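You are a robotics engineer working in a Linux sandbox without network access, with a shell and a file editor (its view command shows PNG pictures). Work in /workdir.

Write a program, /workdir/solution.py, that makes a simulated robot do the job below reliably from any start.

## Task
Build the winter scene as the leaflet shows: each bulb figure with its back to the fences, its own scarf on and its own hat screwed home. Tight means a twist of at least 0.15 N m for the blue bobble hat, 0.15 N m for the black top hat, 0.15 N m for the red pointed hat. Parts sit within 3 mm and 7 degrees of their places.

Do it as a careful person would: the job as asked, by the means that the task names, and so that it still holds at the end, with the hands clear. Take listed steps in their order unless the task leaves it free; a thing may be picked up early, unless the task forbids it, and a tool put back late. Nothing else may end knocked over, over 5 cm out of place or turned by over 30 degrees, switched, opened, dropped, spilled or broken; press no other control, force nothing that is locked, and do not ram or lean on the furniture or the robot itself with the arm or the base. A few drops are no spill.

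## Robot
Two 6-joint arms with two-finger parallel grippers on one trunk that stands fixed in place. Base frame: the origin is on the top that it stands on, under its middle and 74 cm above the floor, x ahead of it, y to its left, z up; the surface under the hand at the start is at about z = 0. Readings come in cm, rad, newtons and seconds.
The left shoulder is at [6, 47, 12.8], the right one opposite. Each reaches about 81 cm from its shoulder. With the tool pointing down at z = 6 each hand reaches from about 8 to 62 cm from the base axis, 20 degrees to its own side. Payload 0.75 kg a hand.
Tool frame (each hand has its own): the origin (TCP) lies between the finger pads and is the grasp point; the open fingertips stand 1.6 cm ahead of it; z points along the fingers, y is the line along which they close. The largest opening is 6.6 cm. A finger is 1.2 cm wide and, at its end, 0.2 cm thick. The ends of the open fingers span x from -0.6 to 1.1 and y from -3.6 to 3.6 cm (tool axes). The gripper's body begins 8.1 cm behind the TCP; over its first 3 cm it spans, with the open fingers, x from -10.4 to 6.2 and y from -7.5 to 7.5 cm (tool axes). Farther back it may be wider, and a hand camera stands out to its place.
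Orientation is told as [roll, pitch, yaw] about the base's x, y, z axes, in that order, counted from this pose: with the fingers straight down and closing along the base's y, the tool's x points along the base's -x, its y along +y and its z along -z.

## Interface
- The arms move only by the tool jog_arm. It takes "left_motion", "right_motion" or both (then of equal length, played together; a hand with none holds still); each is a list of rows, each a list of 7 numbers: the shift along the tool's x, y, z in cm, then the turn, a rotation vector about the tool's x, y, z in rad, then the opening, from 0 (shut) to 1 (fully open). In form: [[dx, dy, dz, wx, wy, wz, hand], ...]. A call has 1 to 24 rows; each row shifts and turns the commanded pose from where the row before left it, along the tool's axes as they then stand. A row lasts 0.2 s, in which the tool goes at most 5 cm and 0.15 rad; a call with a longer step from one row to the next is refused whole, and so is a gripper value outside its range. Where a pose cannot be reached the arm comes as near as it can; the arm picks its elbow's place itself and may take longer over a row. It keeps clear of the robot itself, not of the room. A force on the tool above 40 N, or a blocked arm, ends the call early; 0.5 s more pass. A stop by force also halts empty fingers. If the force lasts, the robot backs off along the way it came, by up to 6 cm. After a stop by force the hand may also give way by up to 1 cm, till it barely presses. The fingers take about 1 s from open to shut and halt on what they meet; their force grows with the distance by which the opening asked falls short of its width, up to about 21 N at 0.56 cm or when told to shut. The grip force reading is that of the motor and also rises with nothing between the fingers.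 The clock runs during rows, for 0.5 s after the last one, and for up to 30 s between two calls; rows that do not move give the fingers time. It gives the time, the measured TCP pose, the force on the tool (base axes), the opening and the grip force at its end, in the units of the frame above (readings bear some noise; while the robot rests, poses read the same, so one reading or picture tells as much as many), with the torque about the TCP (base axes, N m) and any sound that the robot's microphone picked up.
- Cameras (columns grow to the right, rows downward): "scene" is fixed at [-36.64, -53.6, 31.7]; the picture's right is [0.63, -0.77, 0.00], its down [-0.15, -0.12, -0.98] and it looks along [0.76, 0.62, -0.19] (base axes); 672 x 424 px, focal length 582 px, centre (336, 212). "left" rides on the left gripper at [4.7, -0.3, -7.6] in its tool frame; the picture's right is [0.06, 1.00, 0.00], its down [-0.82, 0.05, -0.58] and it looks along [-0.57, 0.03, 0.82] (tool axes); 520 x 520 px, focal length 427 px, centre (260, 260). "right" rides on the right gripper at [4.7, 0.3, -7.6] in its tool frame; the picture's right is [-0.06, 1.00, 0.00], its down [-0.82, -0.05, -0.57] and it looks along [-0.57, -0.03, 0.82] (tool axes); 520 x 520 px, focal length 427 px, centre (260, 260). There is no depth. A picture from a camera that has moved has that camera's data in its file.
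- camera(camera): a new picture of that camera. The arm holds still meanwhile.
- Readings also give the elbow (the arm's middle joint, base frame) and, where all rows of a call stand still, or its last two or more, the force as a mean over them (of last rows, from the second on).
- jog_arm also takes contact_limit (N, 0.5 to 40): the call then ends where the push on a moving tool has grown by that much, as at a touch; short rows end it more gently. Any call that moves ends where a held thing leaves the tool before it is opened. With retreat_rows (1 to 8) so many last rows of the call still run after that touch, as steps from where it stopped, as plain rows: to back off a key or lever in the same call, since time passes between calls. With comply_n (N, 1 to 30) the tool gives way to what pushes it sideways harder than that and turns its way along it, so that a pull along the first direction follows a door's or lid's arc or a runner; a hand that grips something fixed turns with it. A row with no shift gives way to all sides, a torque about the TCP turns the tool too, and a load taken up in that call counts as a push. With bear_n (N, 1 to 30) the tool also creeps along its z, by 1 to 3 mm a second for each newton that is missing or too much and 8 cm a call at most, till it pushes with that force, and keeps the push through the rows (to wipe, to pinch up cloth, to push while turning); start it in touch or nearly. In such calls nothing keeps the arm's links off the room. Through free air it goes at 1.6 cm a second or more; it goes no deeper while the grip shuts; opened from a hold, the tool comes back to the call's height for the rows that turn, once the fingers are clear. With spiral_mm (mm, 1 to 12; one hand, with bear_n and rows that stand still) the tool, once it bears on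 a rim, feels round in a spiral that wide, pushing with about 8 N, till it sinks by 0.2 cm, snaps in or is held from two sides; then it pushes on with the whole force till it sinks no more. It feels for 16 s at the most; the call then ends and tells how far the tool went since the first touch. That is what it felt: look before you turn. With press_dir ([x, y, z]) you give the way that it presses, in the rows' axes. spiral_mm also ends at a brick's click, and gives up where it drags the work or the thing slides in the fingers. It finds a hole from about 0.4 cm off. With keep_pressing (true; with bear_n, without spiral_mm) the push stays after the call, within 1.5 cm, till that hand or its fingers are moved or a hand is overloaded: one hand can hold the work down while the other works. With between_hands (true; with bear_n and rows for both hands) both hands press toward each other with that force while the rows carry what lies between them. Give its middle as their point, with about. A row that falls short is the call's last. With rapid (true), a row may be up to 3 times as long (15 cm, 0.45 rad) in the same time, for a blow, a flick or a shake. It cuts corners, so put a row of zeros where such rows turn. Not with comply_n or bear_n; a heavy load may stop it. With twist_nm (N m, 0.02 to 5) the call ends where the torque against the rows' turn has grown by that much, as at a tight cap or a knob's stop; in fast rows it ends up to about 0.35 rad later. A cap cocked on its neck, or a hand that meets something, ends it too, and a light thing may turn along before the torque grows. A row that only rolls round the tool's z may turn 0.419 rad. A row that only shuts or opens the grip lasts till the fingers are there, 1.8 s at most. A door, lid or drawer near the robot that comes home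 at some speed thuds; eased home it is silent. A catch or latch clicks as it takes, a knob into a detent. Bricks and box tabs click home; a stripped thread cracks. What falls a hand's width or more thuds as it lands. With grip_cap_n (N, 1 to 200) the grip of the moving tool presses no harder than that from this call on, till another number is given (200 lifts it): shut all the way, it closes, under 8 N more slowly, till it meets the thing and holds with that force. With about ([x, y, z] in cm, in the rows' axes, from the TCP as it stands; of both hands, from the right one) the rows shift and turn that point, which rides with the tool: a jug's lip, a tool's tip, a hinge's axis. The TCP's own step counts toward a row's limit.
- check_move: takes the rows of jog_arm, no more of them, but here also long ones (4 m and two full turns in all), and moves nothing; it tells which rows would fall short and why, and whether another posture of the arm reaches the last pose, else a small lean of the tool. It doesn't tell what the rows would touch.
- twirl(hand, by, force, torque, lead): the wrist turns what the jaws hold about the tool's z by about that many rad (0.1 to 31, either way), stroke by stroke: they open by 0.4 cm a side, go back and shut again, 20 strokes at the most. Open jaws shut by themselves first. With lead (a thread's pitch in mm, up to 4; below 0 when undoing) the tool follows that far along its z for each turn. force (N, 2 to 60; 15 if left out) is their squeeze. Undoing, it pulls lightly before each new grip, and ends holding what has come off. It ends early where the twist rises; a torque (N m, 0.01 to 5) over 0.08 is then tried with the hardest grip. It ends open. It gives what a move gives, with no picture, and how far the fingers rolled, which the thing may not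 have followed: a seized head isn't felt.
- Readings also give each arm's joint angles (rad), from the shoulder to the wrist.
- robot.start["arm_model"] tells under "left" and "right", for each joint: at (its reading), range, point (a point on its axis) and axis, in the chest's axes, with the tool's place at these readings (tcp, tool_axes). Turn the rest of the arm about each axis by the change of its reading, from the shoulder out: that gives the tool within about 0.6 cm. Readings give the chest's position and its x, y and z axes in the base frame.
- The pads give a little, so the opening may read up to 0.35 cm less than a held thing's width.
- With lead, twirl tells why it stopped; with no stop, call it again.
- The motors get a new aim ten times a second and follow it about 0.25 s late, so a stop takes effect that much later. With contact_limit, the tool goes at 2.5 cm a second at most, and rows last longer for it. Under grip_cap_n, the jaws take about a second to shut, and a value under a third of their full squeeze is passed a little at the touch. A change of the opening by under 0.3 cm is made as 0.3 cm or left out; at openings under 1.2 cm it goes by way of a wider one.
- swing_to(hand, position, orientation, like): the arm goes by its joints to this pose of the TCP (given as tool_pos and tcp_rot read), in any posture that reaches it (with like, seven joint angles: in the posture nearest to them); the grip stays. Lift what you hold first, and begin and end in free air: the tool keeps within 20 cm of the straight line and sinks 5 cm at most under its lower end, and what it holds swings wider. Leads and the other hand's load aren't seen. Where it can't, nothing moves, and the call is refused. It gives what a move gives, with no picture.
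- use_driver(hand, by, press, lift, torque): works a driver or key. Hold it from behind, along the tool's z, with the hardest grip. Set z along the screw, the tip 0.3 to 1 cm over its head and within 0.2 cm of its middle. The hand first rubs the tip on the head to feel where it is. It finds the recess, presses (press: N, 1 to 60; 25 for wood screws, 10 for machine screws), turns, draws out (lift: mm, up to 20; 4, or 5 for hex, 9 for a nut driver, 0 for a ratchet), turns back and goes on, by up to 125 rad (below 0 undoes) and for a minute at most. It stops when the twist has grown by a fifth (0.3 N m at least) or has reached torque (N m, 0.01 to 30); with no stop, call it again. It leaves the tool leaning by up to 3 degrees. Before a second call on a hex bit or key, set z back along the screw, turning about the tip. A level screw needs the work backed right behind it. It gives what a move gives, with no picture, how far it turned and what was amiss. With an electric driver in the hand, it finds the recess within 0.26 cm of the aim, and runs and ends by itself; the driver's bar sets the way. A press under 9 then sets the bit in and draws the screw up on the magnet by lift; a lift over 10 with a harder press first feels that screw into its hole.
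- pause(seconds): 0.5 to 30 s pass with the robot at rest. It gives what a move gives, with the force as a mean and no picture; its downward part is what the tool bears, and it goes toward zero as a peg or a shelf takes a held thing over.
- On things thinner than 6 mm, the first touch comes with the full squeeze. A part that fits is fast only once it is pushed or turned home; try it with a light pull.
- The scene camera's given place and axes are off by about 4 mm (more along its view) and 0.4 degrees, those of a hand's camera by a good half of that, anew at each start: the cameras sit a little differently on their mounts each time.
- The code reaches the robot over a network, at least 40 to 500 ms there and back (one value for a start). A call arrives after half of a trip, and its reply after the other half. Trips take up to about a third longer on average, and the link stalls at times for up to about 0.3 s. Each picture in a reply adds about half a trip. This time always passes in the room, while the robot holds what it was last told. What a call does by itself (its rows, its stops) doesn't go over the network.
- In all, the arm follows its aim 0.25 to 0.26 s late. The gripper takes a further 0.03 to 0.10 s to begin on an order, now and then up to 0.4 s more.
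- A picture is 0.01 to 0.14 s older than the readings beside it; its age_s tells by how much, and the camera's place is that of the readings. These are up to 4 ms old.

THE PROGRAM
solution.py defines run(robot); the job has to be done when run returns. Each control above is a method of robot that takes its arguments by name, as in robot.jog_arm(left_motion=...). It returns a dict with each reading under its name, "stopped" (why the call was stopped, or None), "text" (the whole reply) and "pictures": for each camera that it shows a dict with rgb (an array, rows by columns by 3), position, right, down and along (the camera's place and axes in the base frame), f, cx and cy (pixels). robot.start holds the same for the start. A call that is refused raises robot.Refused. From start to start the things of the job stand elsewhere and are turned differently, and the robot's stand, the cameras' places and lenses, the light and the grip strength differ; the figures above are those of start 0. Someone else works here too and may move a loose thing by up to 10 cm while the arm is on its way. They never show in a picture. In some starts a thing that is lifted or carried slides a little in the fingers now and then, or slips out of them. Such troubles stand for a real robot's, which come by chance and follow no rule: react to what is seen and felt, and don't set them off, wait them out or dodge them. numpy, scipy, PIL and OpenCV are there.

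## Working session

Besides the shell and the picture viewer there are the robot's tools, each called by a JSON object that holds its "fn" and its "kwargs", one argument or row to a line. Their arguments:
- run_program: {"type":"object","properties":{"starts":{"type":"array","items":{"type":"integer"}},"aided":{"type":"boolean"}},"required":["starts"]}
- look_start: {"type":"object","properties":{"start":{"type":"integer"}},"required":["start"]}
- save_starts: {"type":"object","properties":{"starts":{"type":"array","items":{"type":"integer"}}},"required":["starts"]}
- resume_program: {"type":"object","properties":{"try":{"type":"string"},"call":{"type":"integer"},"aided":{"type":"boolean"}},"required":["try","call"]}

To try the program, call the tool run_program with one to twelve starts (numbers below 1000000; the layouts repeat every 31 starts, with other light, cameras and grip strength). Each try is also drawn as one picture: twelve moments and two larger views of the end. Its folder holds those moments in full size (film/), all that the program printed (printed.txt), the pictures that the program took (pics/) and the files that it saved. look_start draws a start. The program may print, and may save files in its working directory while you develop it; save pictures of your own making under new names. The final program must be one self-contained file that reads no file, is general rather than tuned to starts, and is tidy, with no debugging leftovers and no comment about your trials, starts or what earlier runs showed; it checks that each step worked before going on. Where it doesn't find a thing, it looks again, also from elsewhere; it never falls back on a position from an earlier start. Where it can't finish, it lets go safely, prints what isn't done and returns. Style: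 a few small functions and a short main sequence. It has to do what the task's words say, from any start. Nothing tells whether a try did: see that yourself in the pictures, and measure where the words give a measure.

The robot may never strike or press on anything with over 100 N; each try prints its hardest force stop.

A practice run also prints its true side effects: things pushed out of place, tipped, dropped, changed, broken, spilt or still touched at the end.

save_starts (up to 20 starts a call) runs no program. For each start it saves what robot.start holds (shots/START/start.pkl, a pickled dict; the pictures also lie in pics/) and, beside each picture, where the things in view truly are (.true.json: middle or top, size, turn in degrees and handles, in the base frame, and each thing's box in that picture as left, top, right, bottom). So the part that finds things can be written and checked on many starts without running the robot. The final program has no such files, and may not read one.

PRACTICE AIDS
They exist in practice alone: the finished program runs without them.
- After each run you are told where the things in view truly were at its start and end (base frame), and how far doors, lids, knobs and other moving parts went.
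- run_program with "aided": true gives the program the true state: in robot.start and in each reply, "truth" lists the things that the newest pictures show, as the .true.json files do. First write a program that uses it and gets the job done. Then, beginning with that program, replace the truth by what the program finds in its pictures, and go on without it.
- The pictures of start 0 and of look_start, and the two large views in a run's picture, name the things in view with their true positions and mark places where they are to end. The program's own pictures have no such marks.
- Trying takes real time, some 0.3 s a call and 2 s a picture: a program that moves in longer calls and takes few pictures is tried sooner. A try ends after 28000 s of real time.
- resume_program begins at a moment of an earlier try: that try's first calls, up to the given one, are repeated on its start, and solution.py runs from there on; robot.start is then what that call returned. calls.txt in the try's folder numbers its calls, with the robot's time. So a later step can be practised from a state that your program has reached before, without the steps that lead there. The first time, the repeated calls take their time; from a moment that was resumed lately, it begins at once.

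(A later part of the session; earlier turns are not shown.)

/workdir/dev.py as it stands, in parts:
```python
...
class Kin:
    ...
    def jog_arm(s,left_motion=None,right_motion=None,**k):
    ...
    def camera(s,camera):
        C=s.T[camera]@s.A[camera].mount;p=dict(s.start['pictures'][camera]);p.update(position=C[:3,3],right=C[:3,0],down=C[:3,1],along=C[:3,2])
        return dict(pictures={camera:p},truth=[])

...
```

View /workdir/runs/033_start5/film.png

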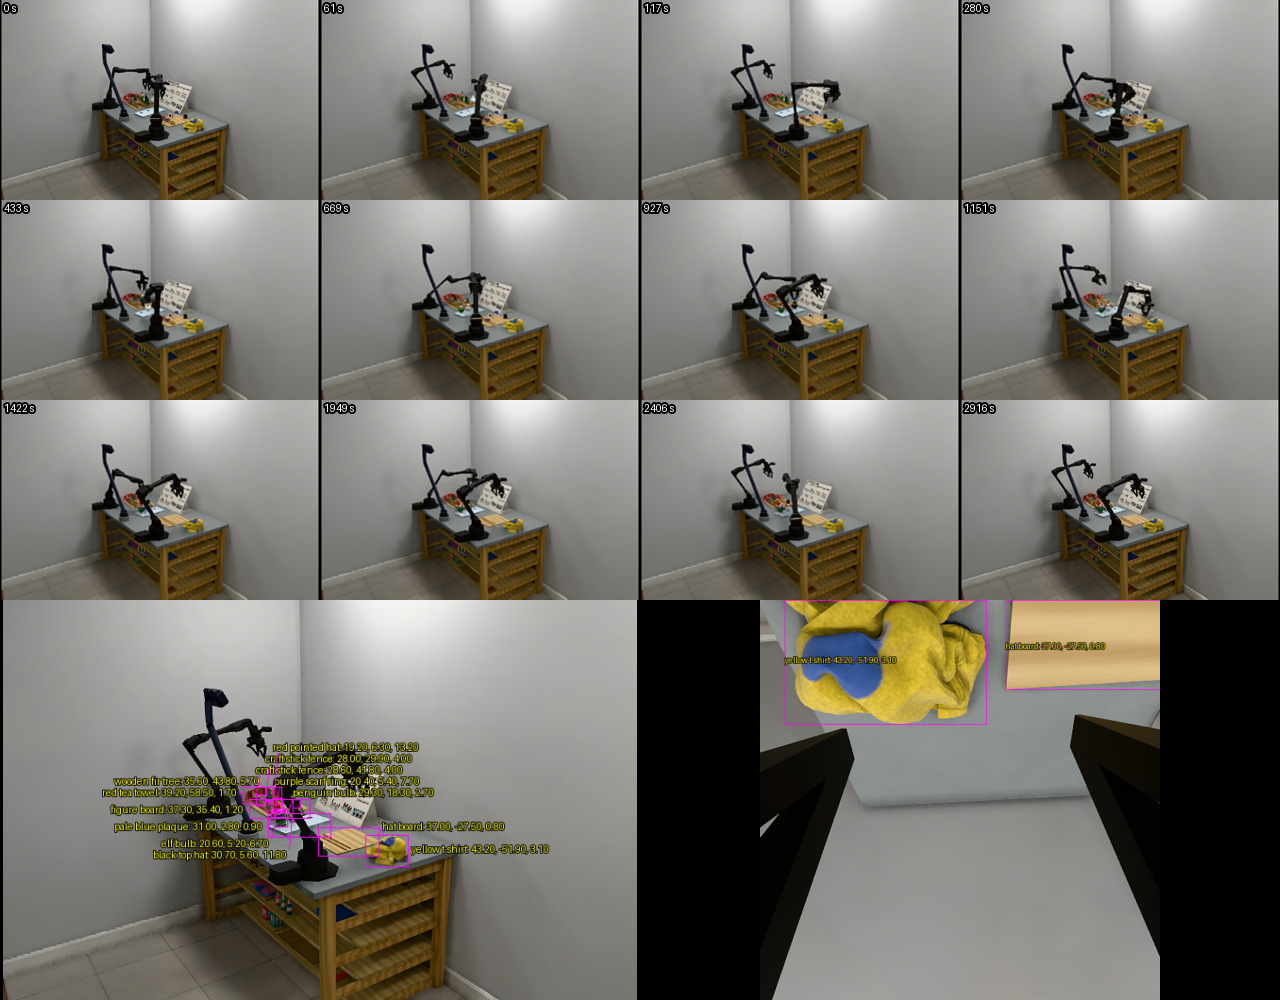

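```bash
cd /workdir; sed -n 96,108p runs/033_start5/out.txt | cut -c1-200; awk '$2>905 && $2<1008' runs/033_start5/calls.txt | awk '{printf "%s:%s%s ",$1,$2,($4=="camera"?"c":"")}'; echo; sed -n 131,142p runs/033_start7/out.txt | cut -c1-200;  awk '$2>1290 && $2<1330' runs/033_start7/calls.txt | awk '{printf "%s:%s%s ",$1,$2,($4=="camera"?"c":"")}'; echo; awk '$2>1510 && $2<1552' runs/033_start1/calls.txt | awk '{printf "%s:%s%s ",$1,$2,($4=="camera"?"c":"")}'
```

```text
  879   lineup 10s d[ 0.01 -0.01 -0.07] t0.3 y0.4
  885   home d[-0.05  0.04  0.16] t1.2 y0.2 [0.7 0.7 4.7] 3.42
  889  == bobble hat 2 cpu119 real465
  903   near  [122, 123] m1.03(l0.52 s0.56 n138) Terr[-0.04 -0.14 -0.  ] tilt 0/0 | d[ 0.03 -0.09  0.08] t0.4 y-7.3
  916   last 124 m0.67(l0.29 s0.68 n84) [-0.11 -0.01  0.27] Terr[-0.05 -0.11  0.18] tilt 1/0
  921   grasp left 3.34 [0.1  0.01 0.24]
  974   ease True [0.11 0.08 0.58]
 1002   turned 13.0 left ['1.9 w3.3', '1.9 w3.3', '1.9 w3.3', '1.9 w3.4', '1.9 w3.3', '1.9 w3.4', '1.4! w3.3', '0.2! w3.4']
 1004  == bobble hat 3 cpu121 real517
 1007   !!MOVED penguin bulb [39.5, 7.0, 6.5] -169.0 0 -> [39.3, 5.3, 7.6] -179.0 0
 1007   !!MOVED yellow scarf ring [39.5, 7.0, 7.4] 79.0 1 -> [39.4, 5.3, 8.5] 72.0 1
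 1012   near  [125, 126] m0.99(l0.52 s0.58 n121) Terr[ 0.06 -0.17 -0.06] tilt 0/0 | d[ 1.56 -0.86  0.42] t0.4 y-7.4
 1012   plan left p0 @[0.  0.  1.6] in
434:908.8 435:914.3 436:915.6 437:915.7c 438:917.2 439:918.4 440:919.5 441:920.7 442:926.8 443:928.2 444:929.7 445:930.7 446:931.8 447:937.6 448:938.5 449:940.1 450:941.2 451:942.4 452:948.5 453:950.1 454:951.7 455:952.7 456:953.8 457:960.0 458:960.9 459:962.5 460:963.6 461:964.8 462:970.9 463:971.9 464:973.4 465:974.4 466:975.5 467:981.7 468:982.9 469:984.5 470:985.6 471:986.8 472:993.8 473:994.8 474:996.3 475:997.3 476:998.9 477:1000.2 478:1001.6 479:1002.4 480:1004.1 481:1005.5 482:1007.3 483:1007.4c 
 1207   home d[-0.12  0.03  0.03] t0.5 y-0.8 [ 7.7 13.3  5.4] 3.36
 1211  == top hat 2 cpu139 real608
 1222   near  [128, 129] m1.13(l0.44 s0.74 n141) Terr[0.01 0.03 0.04] tilt 0/0 | d[-0.32  0.01  0.03] t0.9 y-0.0
 1235   last 130 m0.47(l0.27 s0.57 n53) [-0.03  0.31  0.22] Terr[-0.06 -0.    0.22] tilt 1/0
 1240   grasp left 3.39 [0.04 0.   0.12]
 1306   ease True [0.23 0.01 0.48]
 1321   !! jog_arm ['left_motion'] stopped in row 4 (left hand): the held thing left the tool; the commanded pose is now the measured one []
 1323   turned 13.1 left ['1.9 w3.4', '1.9 w3.4', '1.9 w3.4', '1.9 w3.3', '1.9 w3.4', '1.9 w3.4', '1.4! w3.5', '0.2! w0.0']
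 1325  == top hat 3 cpu140 real661
 1328   !!MOVED snowman bulb [34.8, 7.8, 6.5] -94.0 0 -> [35.8, 7.5, 6.7] -94.0 12
 1328   !!MOVED red scarf ring [34.8, 7.8, 7.4] 75.0 3 -> [36.0, 7.5, 7.6] 71.0 14
 1334   near  [131, 132] m1.05(l0.42 s0.76 n123) Terr[-0.04 -0.07  0.11] tilt 10/12 | d[ 0.15  1.73 -0.57] t10.1 y-4.5
586:1290.2 587:1291.2 588:1292.8 589:1294.0 590:1295.8 591:1302.4 592:1303.5 593:1305.1 594:1306.3 595:1307.5 596:1314.0 597:1315.2 598:1316.8 599:1318.1 600:1319.3 601:1321.3 602:1322.7 603:1323.5 604:1325.3 605:1326.4 606:1328.3 607:1328.4c 
701:1511.1 702:1512.8 703:1513.8 704:1515.5 705:1523.8 706:1524.8 707:1526.5 708:1527.7 709:1529.5 710:1536.6 711:1537.8 712:1539.5 713:1540.5 714:1541.8 715:1547.3 716:1548.7 717:1550.3 718:1551.4 
```

```bash
cd /workdir; cat > solution.py <<'E'
import numpy as np,sys
def run(robot):
    sys.stdout=open('out.txt','w',buffering=1)
    def tr():
        T=robot.camera(camera='scene')['truth']+robot.camera(camera='left')['truth'];return list({t['name']:(t['name'][:7],t['centre'],t['yaw'],t['tilt']) for t in T if any(w in t['name'] for w in('bobble','penguin','plaque'))}.values())
    def jog(rows,**k):
        r=robot.jog_arm(left_motion=rows,**k);print('%.1f'%r['time_s'],(r['stopped'] or '')[:50],r['left_tool_pos'],'q6',r['left_joint angles'][-1],'w',r['left_grip_width'],r['left_grip_force'],'tq',r['left_ft_torque'],'f',r['left_force'],'\n    ',tr());return r
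    print(robot.start['left_tool_pos'],robot.start['left_grip_width'],tr())
    op=5.15/6.6
    r=jog([[0,0,.0046,0,0,.08,0]]*24,twist_nm=.25)
    jog([[0,0,0,0,0,0,op]]);jog([[0,0,0,0,0,-1.4/5,op]]*5);jog([[0,0,0,0,0,0,op]]*2);jog([[0,0,0,0,0,0,0]])
    r=jog([[0,0,.0046,0,0,.08,0]]*24,twist_nm=.25)
    jog([[0,0,0,0,0,0,0]]*3);jog([[0,0,0,0,0,0,op]]);jog([[0,0,-1,0,0,0,op]]*2);jog([[0,0,-1,0,0,0,op]]*3)
E
```

```text
(no output)
```

{"fn": "resume_program", "kwargs": {
  "try": "033_start5",
  "call": 471,
  "aided": true
}}

```text
start 5: the program ran to its end; ended at 1006 s after 32 calls; force stops 0; side effects: none; picture: runs/034_start5/film.png
truly, at the start (base frame, cm): pale blue plaque middle [31.0, 2.9, 0.9], turned -172.0 degrees; penguin bulb middle [44.0, 32.5, 6.6], turned -90.0 degrees; yellow scarf ring middle [31.0, -35.3, 2.0], turned 90.0 degrees; snowman bulb middle [48.3, 24.4, 6.6], turned -165.0 degrees; red scarf ring middle [31.0, -19.7, 2.0], turned 90.0 degrees; elf bulb middle [44.0, 40.0, 6.6], turned -90.0 degrees; purple scarf ring middle [31.0, -27.5, 2.0], turned 90.0 degrees; wooden fir tree middle [35.0, 40.5, 5.7], turned 90.0 degrees; craft stick fence middle [28.0, 38.5, 4.0], turned -90.0 degrees; wooden fir tree middle [40.2, 22.0, 5.7], turned -105.0 degrees; craft stick fence middle [28.0, 26.5, 4.0], turned -90.0 degrees; blue bobble hat middle [50.5, -16.4, 2.8], turned -88.0 degrees; black top hat middle [49.8, -31.4, 2.5], turned -116.0 degrees; red pointed hat middle [41.1, -21.1, 2.2], turned 112.0 degrees; figure board middle [37.0, 32.5, 1.2], turned -90.0 degrees; hat board middle [37.0, -27.5, 0.8], turned -90.0 degrees
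truly, at the end (base frame, cm): pale blue plaque middle [31.0, 2.9, 0.9], turned -172.0 degrees; penguin bulb middle [39.5, 7.0, 6.5], turned -172.0 degrees; yellow scarf ring middle [39.5, 7.0, 7.4], turned 77.0 degrees; snowman bulb middle [30.6, 5.7, 6.5], turned -171.0 degrees; elf bulb middle [21.7, 4.3, 6.5], turned -172.0 degrees; purple scarf ring middle [21.7, 4.3, 7.4], turned 11.0 degrees; wooden fir tree middle [35.0, 40.5, 5.7], turned 90.0 degrees; craft stick fence middle [28.0, 38.5, 4.0], turned -90.0 degrees; wooden fir tree middle [40.2, 22.0, 5.7], turned -105.0 degrees; craft stick fence middle [28.0, 26.5, 4.0], turned -90.0 degrees; blue bobble hat middle [39.5, 7.0, 12.4], turned 1.0 degrees; black top hat middle [49.8, -31.4, 2.5], turned -116.0 degrees; red pointed hat middle [41.1, -21.1, 2.2], turned 112.0 degrees; winter scene leaflet middle [63.0, 2.5, 13.3], turned -90.0 degrees; yellow t-shirt middle [43.2, -51.9, 3.1], its own corners (two of the hem, then the upper outer ends) [[44.3, -55.1, 0.9], [45.0, -52.5, 0.1], [51.8, -46.1, 0.1], [33.2, -54.6, 0.2]], the middle of its top edge [41.5, -47.5, 0.2], 21% lying open; figure board middle [37.0, 32.5, 1.2], turned -90.0 degrees
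```

```bash
cd /workdir; cat runs/034*/out.txt | cut -c1-230
```

```text
[39.3, 7.25, 12.47] 3.34 [('pale bl', [31.0, 2.9, 0.9], -172.0, 0), ('penguin', [39.5, 7.1, 6.5], -173.0, 1), ('blue bo', [39.5, 7.2, 12.4], 78.0, 1)]
994.0 stopped in row 19 (left hand): the torque grew by  [39.48, 7.5, 12.42] q6 -0.49 w 3.34 28.5 tq [0.02, 0.04, -0.12] f [1.7, -1.5, 0.1] 
     [('pale bl', [31.0, 2.9, 0.9], -172.0, 0), ('penguin', [39.5, 7.0, 6.5], -174.0, 0), ('blue bo', [39.5, 7.1, 12.4], 0.0, 0)]
995.3  [39.48, 7.5, 12.42] q6 -0.49 w 5.14 0.0 tq [0.07, 0.04, 0.0] f [1.2, -1.3, 0.8] 
     [('pale bl', [31.0, 2.9, 0.9], -172.0, 0), ('penguin', [39.5, 7.0, 6.5], -174.0, 0), ('blue bo', [39.5, 7.0, 12.4], 0.0, 0)]
997.0  [39.45, 7.49, 12.42] q6 0.901 w 5.14 0.0 tq [0.01, -0.05, -0.09] f [-1.2, 1.5, -0.3] 
     [('pale bl', [31.0, 2.9, 0.9], -172.0, 0), ('penguin', [39.5, 7.0, 6.5], -174.0, 0), ('blue bo', [39.5, 7.0, 12.4], 0.0, 0)]
998.1  [39.45, 7.49, 12.42] q6 0.906 w 5.14 0.1 tq [-0.01, -0.05, -0.08] f [-0.6, 0.9, 0.0] 
     [('pale bl', [31.0, 2.9, 0.9], -172.0, 0), ('penguin', [39.5, 7.0, 6.5], -174.0, 0), ('blue bo', [39.5, 7.0, 12.4], 0.0, 0)]
999.5  [39.46, 7.45, 12.42] q6 0.909 w 3.34 29.0 tq [0.02, 0.01, 0.0] f [1.1, -1.7, 0.4] 
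     [('pale bl', [31.0, 2.9, 0.9], -172.0, 0), ('penguin', [39.5, 7.2, 6.5], -172.0, 2), ('blue bo', [39.5, 7.3, 12.4], 2.0, 2)]
1000.8 stopped in row 4 (left hand): the torque grew by t [39.37, 7.33, 12.43] q6 0.801 w 3.36 29.2 tq [0.07, 0.02, -0.07] f [1.2, -1.5, 1.9] 
     [('pale bl', [31.0, 2.9, 0.9], -172.0, 0), ('penguin', [39.5, 7.1, 6.5], -172.0, 1), ('blue bo', [39.5, 7.2, 12.4], 1.0, 1)]
1002.1  [39.37, 7.33, 12.43] q6 0.801 w 3.36 28.6 tq [0.06, -0.03, -0.07] f [1.5, -1.2, 1.5] 
     [('pale bl', [31.0, 2.9, 0.9], -172.0, 0), ('penguin', [39.5, 7.1, 6.5], -172.0, 1), ('blue bo', [39.5, 7.2, 12.4], 1.0, 1)]
1003.2  [39.39, 7.31, 12.43] q6 0.801 w 5.16 0.0 tq [0.08, 0.02, -0.11] f [2.7, -2.8, 2.5] 
     [('pale bl', [31.0, 2.9, 0.9], -172.0, 0), ('penguin', [39.5, 7.0, 6.5], -172.0, 0), ('blue bo', [39.5, 7.0, 12.4], 1.0, 0)]
1004.4  [39.24, 7.47, 13.91] q6 0.803 w 5.16 0.0 tq [-0.05, -0.08, -0.11] f [-2.9, 2.9, -3.5] 
     [('pale bl', [31.0, 2.9, 0.9], -172.0, 0), ('penguin', [39.5, 7.0, 6.5], -172.0, 0), ('blue bo', [39.5, 7.0, 12.4], 1.0, 0)]
1005.7  [39.37, 7.32, 17.72] q6 0.805 w 5.16 0.0 tq [0.0, -0.09, -0.11] f [-8.4, 9.5, -4.9] 
     [('pale bl', [31.0, 2.9, 0.9], -172.0, 0), ('penguin', [39.5, 7.0, 6.5], -172.0, 0), ('blue bo', [39.5, 7.0, 12.4], 1.0, 0)]
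```

```bash
cd /workdir; cat > solution.py <<'E'
import numpy as np,sys
def run(robot):
    sys.stdout=open('out.txt','w',buffering=1)
    def tr():
        T=robot.camera(camera='scene')['truth']+robot.camera(camera='left')['truth'];return list({t['name']:(t['name'][:7],t['centre'],t['yaw'],t['tilt']) for t in T if any(w in t['name'] for w in('bobble','penguin','plaque'))}.values())
    r=robot.start;print({k:v for k,v in r.items() if k.startswith('left') or k in('stopped','time_s')},tr())
    print([t for t in robot.camera(camera='left')['truth'] if 'bobble' in t['name']])
    r=robot.pause(seconds=1);print(r['left_grip_width'],tr())
E
```

```text
(no output)
```

{"fn": "resume_program", "kwargs": {
  "try": "033_start5",
  "call": 479,
  "aided": true
}}

```text
start 5: the program ran to its end; ended at 1004 s after 6 calls; force stops 0; side effects: snow hat0 is still touched; picture: runs/035_start5/film.png
truly, at the start (base frame, cm): pale blue plaque middle [31.0, 2.9, 0.9], turned -172.0 degrees; penguin bulb middle [44.0, 32.5, 6.6], turned -90.0 degrees; yellow scarf ring middle [31.0, -35.3, 2.0], turned 90.0 degrees; snowman bulb middle [48.3, 24.4, 6.6], turned -165.0 degrees; red scarf ring middle [31.0, -19.7, 2.0], turned 90.0 degrees; elf bulb middle [44.0, 40.0, 6.6], turned -90.0 degrees; purple scarf ring middle [31.0, -27.5, 2.0], turned 90.0 degrees; wooden fir tree middle [35.0, 40.5, 5.7], turned 90.0 degrees; craft stick fence middle [28.0, 38.5, 4.0], turned -90.0 degrees; wooden fir tree middle [40.2, 22.0, 5.7], turned -105.0 degrees; craft stick fence middle [28.0, 26.5, 4.0], turned -90.0 degrees; blue bobble hat middle [50.5, -16.4, 2.8], turned -88.0 degrees; black top hat middle [49.8, -31.4, 2.5], turned -116.0 degrees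; red pointed hat middle [41.1, -21.1, 2.2], turned 112.0 degrees; figure board middle [37.0, 32.5, 1.2], turned -90.0 degrees; hat board middle [37.0, -27.5, 0.8], turned -90.0 degrees
truly, at the end (base frame, cm): pale blue plaque middle [31.0, 2.8, 0.9], turned -172.0 degrees; penguin bulb middle [39.5, 6.4, 6.6], turned -172.0 degrees; yellow scarf ring middle [39.6, 6.3, 7.6], turned 79.0 degrees; snowman bulb middle [30.7, 5.6, 6.5], turned -172.0 degrees; elf bulb middle [21.7, 4.4, 6.5], turned -172.0 degrees; purple scarf ring middle [21.8, 4.3, 7.4], turned 10.0 degrees; wooden fir tree middle [35.0, 40.5, 5.7], turned 90.0 degrees; craft stick fence middle [28.0, 38.5, 4.0], turned -90.0 degrees; wooden fir tree middle [40.2, 22.0, 5.7], turned -105.0 degrees; craft stick fence middle [28.0, 26.5, 4.0], turned -90.0 degrees; blue bobble hat middle [39.6, 6.0, 12.5], turned 1.0 degrees; black top hat middle [49.8, -31.4, 2.5], turned -116.0 degrees; red pointed hat middle [41.1, -21.1, 2.2], turned 112.0 degrees; winter scene leaflet middle [63.0, 2.5, 13.3], turned -90.0 degrees; figure board middle [37.0, 32.5, 1.2], turned -90.0 degrees; yellow t-shirt middle [43.2, -51.9, 3.1], its own corners (two of the hem, then the upper outer ends) [[44.3, -55.1, 0.9], [45.0, -52.5, 0.1], [51.8, -46.1, 0.1], [33.2, -54.6, 0.2]], the middle of its top edge [41.5, -47.5, 0.2], 21% lying open
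```

```bash
cd /workdir; cat runs/035*/out.txt | cut -c1-900
```

```text
{'stopped': None, 'time_s': 1002.4, 'left_tool_pos': [39.5, 6.95, 12.84], 'left_tcp_rot': [-0.005, 0.003, -0.068], 'left_force': [0.7, -0.3, 0.6], 'left_mean force': [0.6, -0.71, 0.69], 'left_ft_torque': [0.06, 0.02, -0.01], 'left_grip_width': 5.16, 'left_grip_force': 0.1, 'left_joint angles': [0.871, 0.616, 0.0, 0.99, 0.007, 1.534, 0.803], 'left_elbow': [20.31, 30.02, 33.81], "left joints allow a turn about the tool's z of": [3.84, -2.094]} [('pale bl', [31.0, 2.8, 0.9], -172.0, 0), ('penguin', [39.6, 6.4, 6.6], -172.0, 4), ('blue bo', [39.6, 6.0, 12.5], 1.0, 4)]
[{'name': 'blue bobble hat', 'centre': [39.6, 6.0, 12.5], 'size': [4.3, 4.1, 4.6], 'yaw': 1.0, 'tilt': 4, 'foot_top_z': [10.1, 15.0]}]
5.16 [('pale bl', [31.0, 2.8, 0.9], -172.0, 0), ('penguin', [39.5, 6.4, 6.6], -172.0, 4), ('blue bo', [39.6, 6.0, 12.5], 1.0, 4)]
```

```bash
cd /workdir; cat > solution.py <<'E'
import numpy as np,sys
def run(robot):
    sys.stdout=open('out.txt','w',buffering=1)
    def tr():
        T=robot.camera(camera='scene')['truth'];return list({t['name']:(t['name'][:3],t['centre'],t['yaw'],t['tilt']) for t in T if any(w in t['name'] for w in('bobble','penguin'))}.values())
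    def jog(rows,**k):
        r=robot.jog_arm(left_motion=rows,**k);print('%.1f'%r['time_s'],(r['stopped'] or '')[:18],'q6',r['left_joint angles'][-1],'w',r['left_grip_width'],'tq',r['left_ft_torque'][2],'f',r['left_force'],tr());return r
    op=5.15/6.6
    r=jog([[0,0,.0046,0,0,.08,0]]*6,twist_nm=.25)
    for k in range(8):
        if jog([[0,0,.0007,0,0,.012,0]]*24,twist_nm=.18)['stopped']:break
    for k in range(6):jog([[0,0,0,0,0,.008,0],[0,0,0,0,0,0,0]])
    print('back')
    for k in range(16):jog([[0,0,0,0,0,-.012,0],[0,0,0,0,0,0,0]])
    print('again')
    for k in range(8):
        if jog([[0,0,.0007,0,0,.012,0]]*24,twist_nm=.18)['stopped']:break
    print('back')
    for k in range(12):jog([[0,0,0,0,0,-.012,0],[0,0,0,0,0,0,0]])
    jog([[0,0,0,0,0,0,op]])
E
```

```text
(no output)
```

{"fn": "resume_program", "kwargs": {
  "try": "033_start5",
  "call": 471,
  "aided": true
}}

```text
start 5: the program ran to its end; ended at 1098 s after 98 calls; force stops 0; side effects: snow hat0 is still touched; picture: runs/036_start5/film.png
truly, at the start (base frame, cm): pale blue plaque middle [31.0, 2.9, 0.9], turned -172.0 degrees; penguin bulb middle [44.0, 32.5, 6.6], turned -90.0 degrees; yellow scarf ring middle [31.0, -35.3, 2.0], turned 90.0 degrees; snowman bulb middle [48.3, 24.4, 6.6], turned -165.0 degrees; red scarf ring middle [31.0, -19.7, 2.0], turned 90.0 degrees; elf bulb middle [44.0, 40.0, 6.6], turned -90.0 degrees; purple scarf ring middle [31.0, -27.5, 2.0], turned 90.0 degrees; wooden fir tree middle [35.0, 40.5, 5.7], turned 90.0 degrees; craft stick fence middle [28.0, 38.5, 4.0], turned -90.0 degrees; wooden fir tree middle [40.2, 22.0, 5.7], turned -105.0 degrees; craft stick fence middle [28.0, 26.5, 4.0], turned -90.0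 degrees; blue bobble hat middle [50.5, -16.4, 2.8], turned -88.0 degrees; black top hat middle [49.8, -31.4, 2.5], turned -116.0 degrees; red pointed hat middle [41.1, -21.1, 2.2], turned 112.0 degrees; figure board middle [37.0, 32.5, 1.2], turned -90.0 degrees; hat board middle [37.0, -27.5, 0.8], turned -90.0 degrees
truly, at the end (base frame, cm): pale blue plaque middle [31.0, 2.7, 0.9], turned -172.0 degrees; penguin bulb middle [38.9, 4.9, 6.7], turned -174.0 degrees; yellow scarf ring middle [38.7, 4.5, 7.6], turned 78.0 degrees; snowman bulb middle [30.7, 5.4, 6.5], turned -172.0 degrees; elf bulb middle [21.7, 4.2, 6.5], turned -173.0 degrees; purple scarf ring middle [21.8, 4.2, 7.4], turned 10.0 degrees; wooden fir tree middle [35.0, 40.5, 5.7], turned 90.0 degrees; craft stick fence middle [28.0, 38.5, 4.0], turned -90.0 degrees; wooden fir tree middle [40.2, 22.0, 5.7], turned -105.0 degrees; craft stick fence middle [28.0, 26.5, 4.0], turned -90.0 degrees; blue bobble hat middle [38.1, 3.0, 12.3], turned 0.0 degrees; black top hat middle [49.8, -31.4, 2.5], turned -116.0 degrees; red pointed hat middle [41.1, -21.1, 2.2], turned 112.0 degrees; winter scene leaflet middle [63.0, 2.5, 13.3], turned -90.0 degrees; figure board middle [37.0, 32.5, 1.2], turned -90.0 degrees; yellow t-shirt middle [43.2, -51.9, 3.1], its own corners (two of the hem, then the upper outer ends) [[44.3, -55.1, 0.9], [45.0, -52.5, 0.1], [51.8, -46.1, 0.1], [33.2, -54.6, 0.2]], the middle of its top edge [41.5, -47.5, 0.2], 21% lying open
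```

```bash
cd /workdir; cat runs/036*/out.txt | cut -c1-200
```

```text
988.9  q6 0.497 w 3.34 tq 0.12 f [-7.1, 7.1, 0.0] [('pen', [39.4, 7.1, 6.5], -174.0, 1), ('blu', [39.4, 7.2, 12.4], 52.0, 1)]
994.6  q6 0.206 w 3.33 tq 0.14 f [-2.8, 3.2, 0.7] [('pen', [39.5, 7.0, 6.5], -174.0, 1), ('blu', [39.4, 7.1, 12.4], 35.0, 0)]
1000.0  q6 -0.084 w 3.33 tq 0.18 f [-5.0, 4.7, 0.5] [('pen', [39.4, 7.0, 6.5], -174.0, 1), ('blu', [39.4, 7.1, 12.4], 19.0, 1)]
1007.4  q6 -0.365 w 3.34 tq 0.33 f [6.2, -8.1, 5.9] [('pen', [39.5, 7.0, 6.5], -174.0, 0), ('blu', [39.5, 7.0, 12.4], 5.0, 0)]
1014.1  q6 -0.667 w 3.29 tq 0.14 f [6.2, -5.8, 4.2] [('pen', [39.5, 6.8, 6.5], -174.0, 2), ('blu', [39.6, 6.7, 12.4], 0.0, 1)]
1016.1 stopped in row 6 ( q6 -0.726 w 0.0 tq -0.01 f [1.7, -1.3, 1.5] [('pen', [39.5, 6.0, 6.6], -172.0, 11), ('blu', [39.5, 4.9, 12.4], 2.0, 11)]
1017.1  q6 -0.73 w 0.0 tq 0.13 f [-1.1, 0.8, -0.6] [('pen', [39.5, 6.0, 6.6], -172.0, 11), ('blu', [39.5, 4.9, 12.4], 2.0, 11)]
1018.1  q6 -0.733 w 0.0 tq 0.1 f [-4.7, 5.7, -1.9] [('pen', [39.5, 6.0, 6.6], -172.0, 11), ('blu', [39.5, 4.9, 12.4], 2.0, 11)]
1019.2  q6 -0.745 w 0.0 tq 0.06 f [-5.9, 6.8, -2.6] [('pen', [39.5, 6.0, 6.6], -172.0, 10), ('blu', [39.5, 5.0, 12.4], 2.0, 10)]
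1020.2  q6 -0.747 w 0.0 tq 0.1 f [-5.5, 6.6, -2.1] [('pen', [39.5, 6.0, 6.6], -172.0, 10), ('blu', [39.5, 5.0, 12.4], 2.0, 10)]
1021.2  q6 -0.757 w 0.0 tq 0.07 f [0.6, -0.5, 0.9] [('pen', [39.5, 6.0, 6.6], -172.0, 11), ('blu', [39.6, 4.9, 12.4], 2.0, 11)]
1022.3  q6 -0.77 w 0.0 tq 0.13 f [4.7, -4.2, 0.8] [('pen', [39.5, 6.0, 6.6], -172.0, 11), ('blu', [39.6, 4.9, 12.4], 2.0, 11)]
back
1023.3  q6 -0.766 w 0.0 tq -0.08 f [1.5, -1.4, 1.0] [('pen', [39.5, 6.0, 6.6], -172.0, 11), ('blu', [39.6, 4.9, 12.4], 2.0, 11)]
1024.3  q6 -0.754 w 0.0 tq -0.11 f [1.6, -1.6, 0.7] [('pen', [39.5, 6.0, 6.6], -172.0, 11), ('blu', [39.6, 4.9, 12.4], 2.0, 11)]
1025.4  q6 -0.742 w 0.0 tq -0.07 f [1.6, -1.5, 0.8] [('pen', [39.6, 6.0, 6.6], -172.0, 11), ('blu', [39.6, 4.9, 12.4], 2.0, 11)]
1026.4  q6 -0.73 w 0.0 tq -0.12 f [1.4, -1.3, 1.1] [('pen', [39.6, 6.0, 6.6], -172.0, 11), ('blu', [39.6, 4.9, 12.4], 2.0, 11)]
1027.5  q6 -0.717 w 0.0 tq -0.09 f [1.8, -1.0, 0.5] [('pen', [39.6, 6.0, 6.6], -172.0, 11), ('blu', [39.7, 4.9, 12.4], 2.0, 11)]
1028.5  q6 -0.707 w 0.0 tq -0.08 f [1.4, -1.4, 1.1] [('pen', [39.6, 6.0, 6.6], -172.0, 11), ('blu', [39.7, 4.9, 12.4], 2.0, 11)]
1029.5  q6 -0.693 w 0.0 tq -0.09 f [6.2, -6.8, 2.4] [('pen', [39.6, 6.0, 6.6], -172.0, 11), ('blu', [39.7, 4.9, 12.4], 2.0, 11)]
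1030.5  q6 -0.682 w 0.0 tq -0.09 f [-2.5, 4.8, -1.0] [('pen', [39.5, 6.1, 6.6], -172.0, 10), ('blu', [39.6, 5.0, 12.4], 2.0, 10)]
1031.6  q6 -0.67 w 0.0 tq -0.09 f [2.5, -1.1, 1.2] [('pen', [39.5, 6.1, 6.6], -172.0, 10), ('blu', [39.6, 5.0, 12.4], 2.0, 10)]
1032.6  q6 -0.658 w 0.0 tq -0.09 f [2.5, -2.3, 0.7] [('pen', [39.5, 6.1, 6.6], -172.0, 10), ('blu', [39.6, 5.0, 12.4], 2.0, 10)]
1033.7  q6 -0.648 w 0.0 tq -0.08 f [-3.1, 4.5, -1.8] [('pen', [39.5, 6.1, 6.6], -172.0, 10), ('blu', [39.6, 5.0, 12.4], 2.0, 10)]
1034.7  q6 -0.635 w 0.0 tq -0.12 f [-3.5, 4.4, -1.3] [('pen', [39.6, 6.1, 6.6], -172.0, 10), ('blu', [39.6, 5.0, 12.4], 2.0, 10)]
1035.7  q6 -0.623 w 0.0 tq -0.09 f [-4.2, 4.8, -2.5] [('pen', [39.6, 6.1, 6.6], -172.0, 10), ('blu', [39.7, 5.0, 12.4], 2.0, 10)]
1036.8  q6 -0.611 w 0.0 tq -0.08 f [-6.5, 6.1, -2.0] [('pen', [39.6, 6.1, 6.6], -172.0, 10), ('blu', [39.7, 5.0, 12.4], 2.0, 10)]
1037.8  q6 -0.597 w 0.0 tq -0.08 f [-5.5, 7.0, -2.5] [('pen', [39.6, 6.1, 6.6], -172.0, 10), ('blu', [39.7, 5.0, 12.4], 2.0, 10)]
1038.8  q6 -0.585 w 0.0 tq -0.09 f [-3.5, 4.6, -1.2] [('pen', [39.6, 6.1, 6.6], -172.0, 10), ('blu', [39.7, 5.0, 12.4], 2.0, 10)]
again
1045.1  q6 -0.862 w 0.0 tq 0.11 f [-1.5, 0.4, -0.3] [('pen', [39.5, 6.0, 6.6], -172.0, 11), ('blu', [39.6, 4.9, 12.4], 2.0, 11)]
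1050.5  q6 -1.15 w 0.0 tq 0.1 f [2.1, -2.0, 2.0] [('pen', [39.4, 6.0, 6.6], -172.0, 11), ('blu', [39.4, 4.8, 12.4], 2.0, 11)]
1055.9  q6 -1.442 w 0.0 tq 0.08 f [6.0, -6.7, 3.1] [('pen', [39.4, 5.9, 6.6], -172.0, 12), ('blu', [39.3, 4.6, 12.4], 2.0, 12)]
1061.4  q6 -1.728 w 0.0 tq 0.09 f [2.8, -3.3, 2.1] [('pen', [39.3, 5.8, 6.7], -172.0, 13), ('blu', [39.2, 4.6, 12.4], 2.0, 13)]
1066.8  q6 -2.018 w 0.0 tq 0.08 f [-0.6, 1.1, -0.5] [('pen', [39.3, 5.9, 6.7], -172.0, 12), ('blu', [39.2, 4.6, 12.5], 2.0, 12)]
1072.3  q6 -2.306 w 0.0 tq 0.08 f [0.8, -0.4, 0.7] [('pen', [39.3, 5.9, 6.7], -172.0, 12), ('blu', [39.2, 4.6, 12.5], 2.0, 12)]
1077.7  q6 -2.595 w 0.0 tq 0.13 f [-5.4, 7.8, -2.2] [('pen', [39.3, 5.9, 6.7], -172.0, 12), ('blu', [39.2, 4.6, 12.5], 2.0, 12)]
1083.2  q6 -2.887 w 0.0 tq 0.06 f [-1.8, 0.7, -1.1] [('pen', [39.3, 5.9, 6.7], -172.0, 12), ('blu', [39.2, 4.6, 12.5], 2.0, 12)]
back
1084.2  q6 -2.883 w 0.0 tq -0.11 f [-1.3, 1.9, -1.3] [('pen', [39.3, 5.9, 6.7], -172.0, 12), ('blu', [39.2, 4.6, 12.5], 2.0, 12)]
1085.3  q6 -2.876 w 0.0 tq -0.12 f [1.0, -0.9, 0.6] [('pen', [39.3, 5.9, 6.7], -172.0, 12), ('blu', [39.2, 4.6, 12.5], 2.0, 12)]
1086.3  q6 -2.866 w 0.0 tq -0.12 f [0.6, -0.5, 0.8] [('pen', [39.3, 5.9, 6.7], -172.0, 12), ('blu', [39.2, 4.6, 12.5], 2.0, 12)]
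1087.3  q6 -2.852 w 0.0 tq -0.14 f [1.5, -1.2, 0.1] [('pen', [39.3, 5.9, 6.7], -172.0, 12), ('blu', [39.2, 4.6, 12.5], 2.0, 12)]
1088.3  q6 -2.841 w 0.0 tq -0.11 f [1.9, -1.3, 0.1] [('pen', [39.3, 5.9, 6.7], -172.0, 12), ('blu', [39.2, 4.6, 12.5], 2.0, 12)]
1089.4  q6 -2.829 w 0.0 tq -0.1 f [1.5, -1.7, 0.5] [('pen', [39.3, 5.9, 6.7], -172.0, 12), ('blu', [39.2, 4.6, 12.5], 2.0, 12)]
1090.4  q6 -2.817 w 0.0 tq -0.13 f [1.0, 0.2, 0.8] [('pen', [39.3, 5.9, 6.7], -172.0, 12), ('blu', [39.2, 4.6, 12.5], 2.0, 12)]
1091.5  q6 -2.805 w 0.0 tq -0.09 f [1.7, -1.6, 0.6] [('pen', [39.3, 5.9, 6.7], -172.0, 12), ('blu', [39.2, 4.6, 12.5], 2.0, 12)]
1092.5  q6 -2.793 w 0.0 tq -0.11 f [1.5, -2.0, 0.6] [('pen', [39.3, 5.9, 6.7], -172.0, 12), ('blu', [39.2, 4.6, 12.5], 2.0, 12)]
1093.5  q6 -2.78 w 0.0 tq -0.11 f [3.5, -4.0, -0.6] [('pen', [39.3, 5.9, 6.7], -172.0, 12), ('blu', [39.2, 4.6, 12.5], 2.0, 12)]
1094.6  q6 -2.768 w 0.0 tq -0.1 f [4.4, -5.7, 1.4] [('pen', [39.3, 5.9, 6.7], -172.0, 12), ('blu', [39.2, 4.6, 12.5], 2.0, 12)]
1095.6  q6 -2.756 w 0.0 tq -0.08 f [4.8, -5.3, 1.3] [('pen', [39.3, 5.9, 6.7], -172.0, 12), ('blu', [39.2, 4.6, 12.5], 2.0, 12)]
1097.9  q6 -2.756 w 5.1 tq -0.01 f [2.1, 0.7, 1.5] [('pen', [38.9, 4.9, 6.7], -174.0, 20), ('blu', [38.2, 3.0, 12.3], 0.0, 20)]
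```

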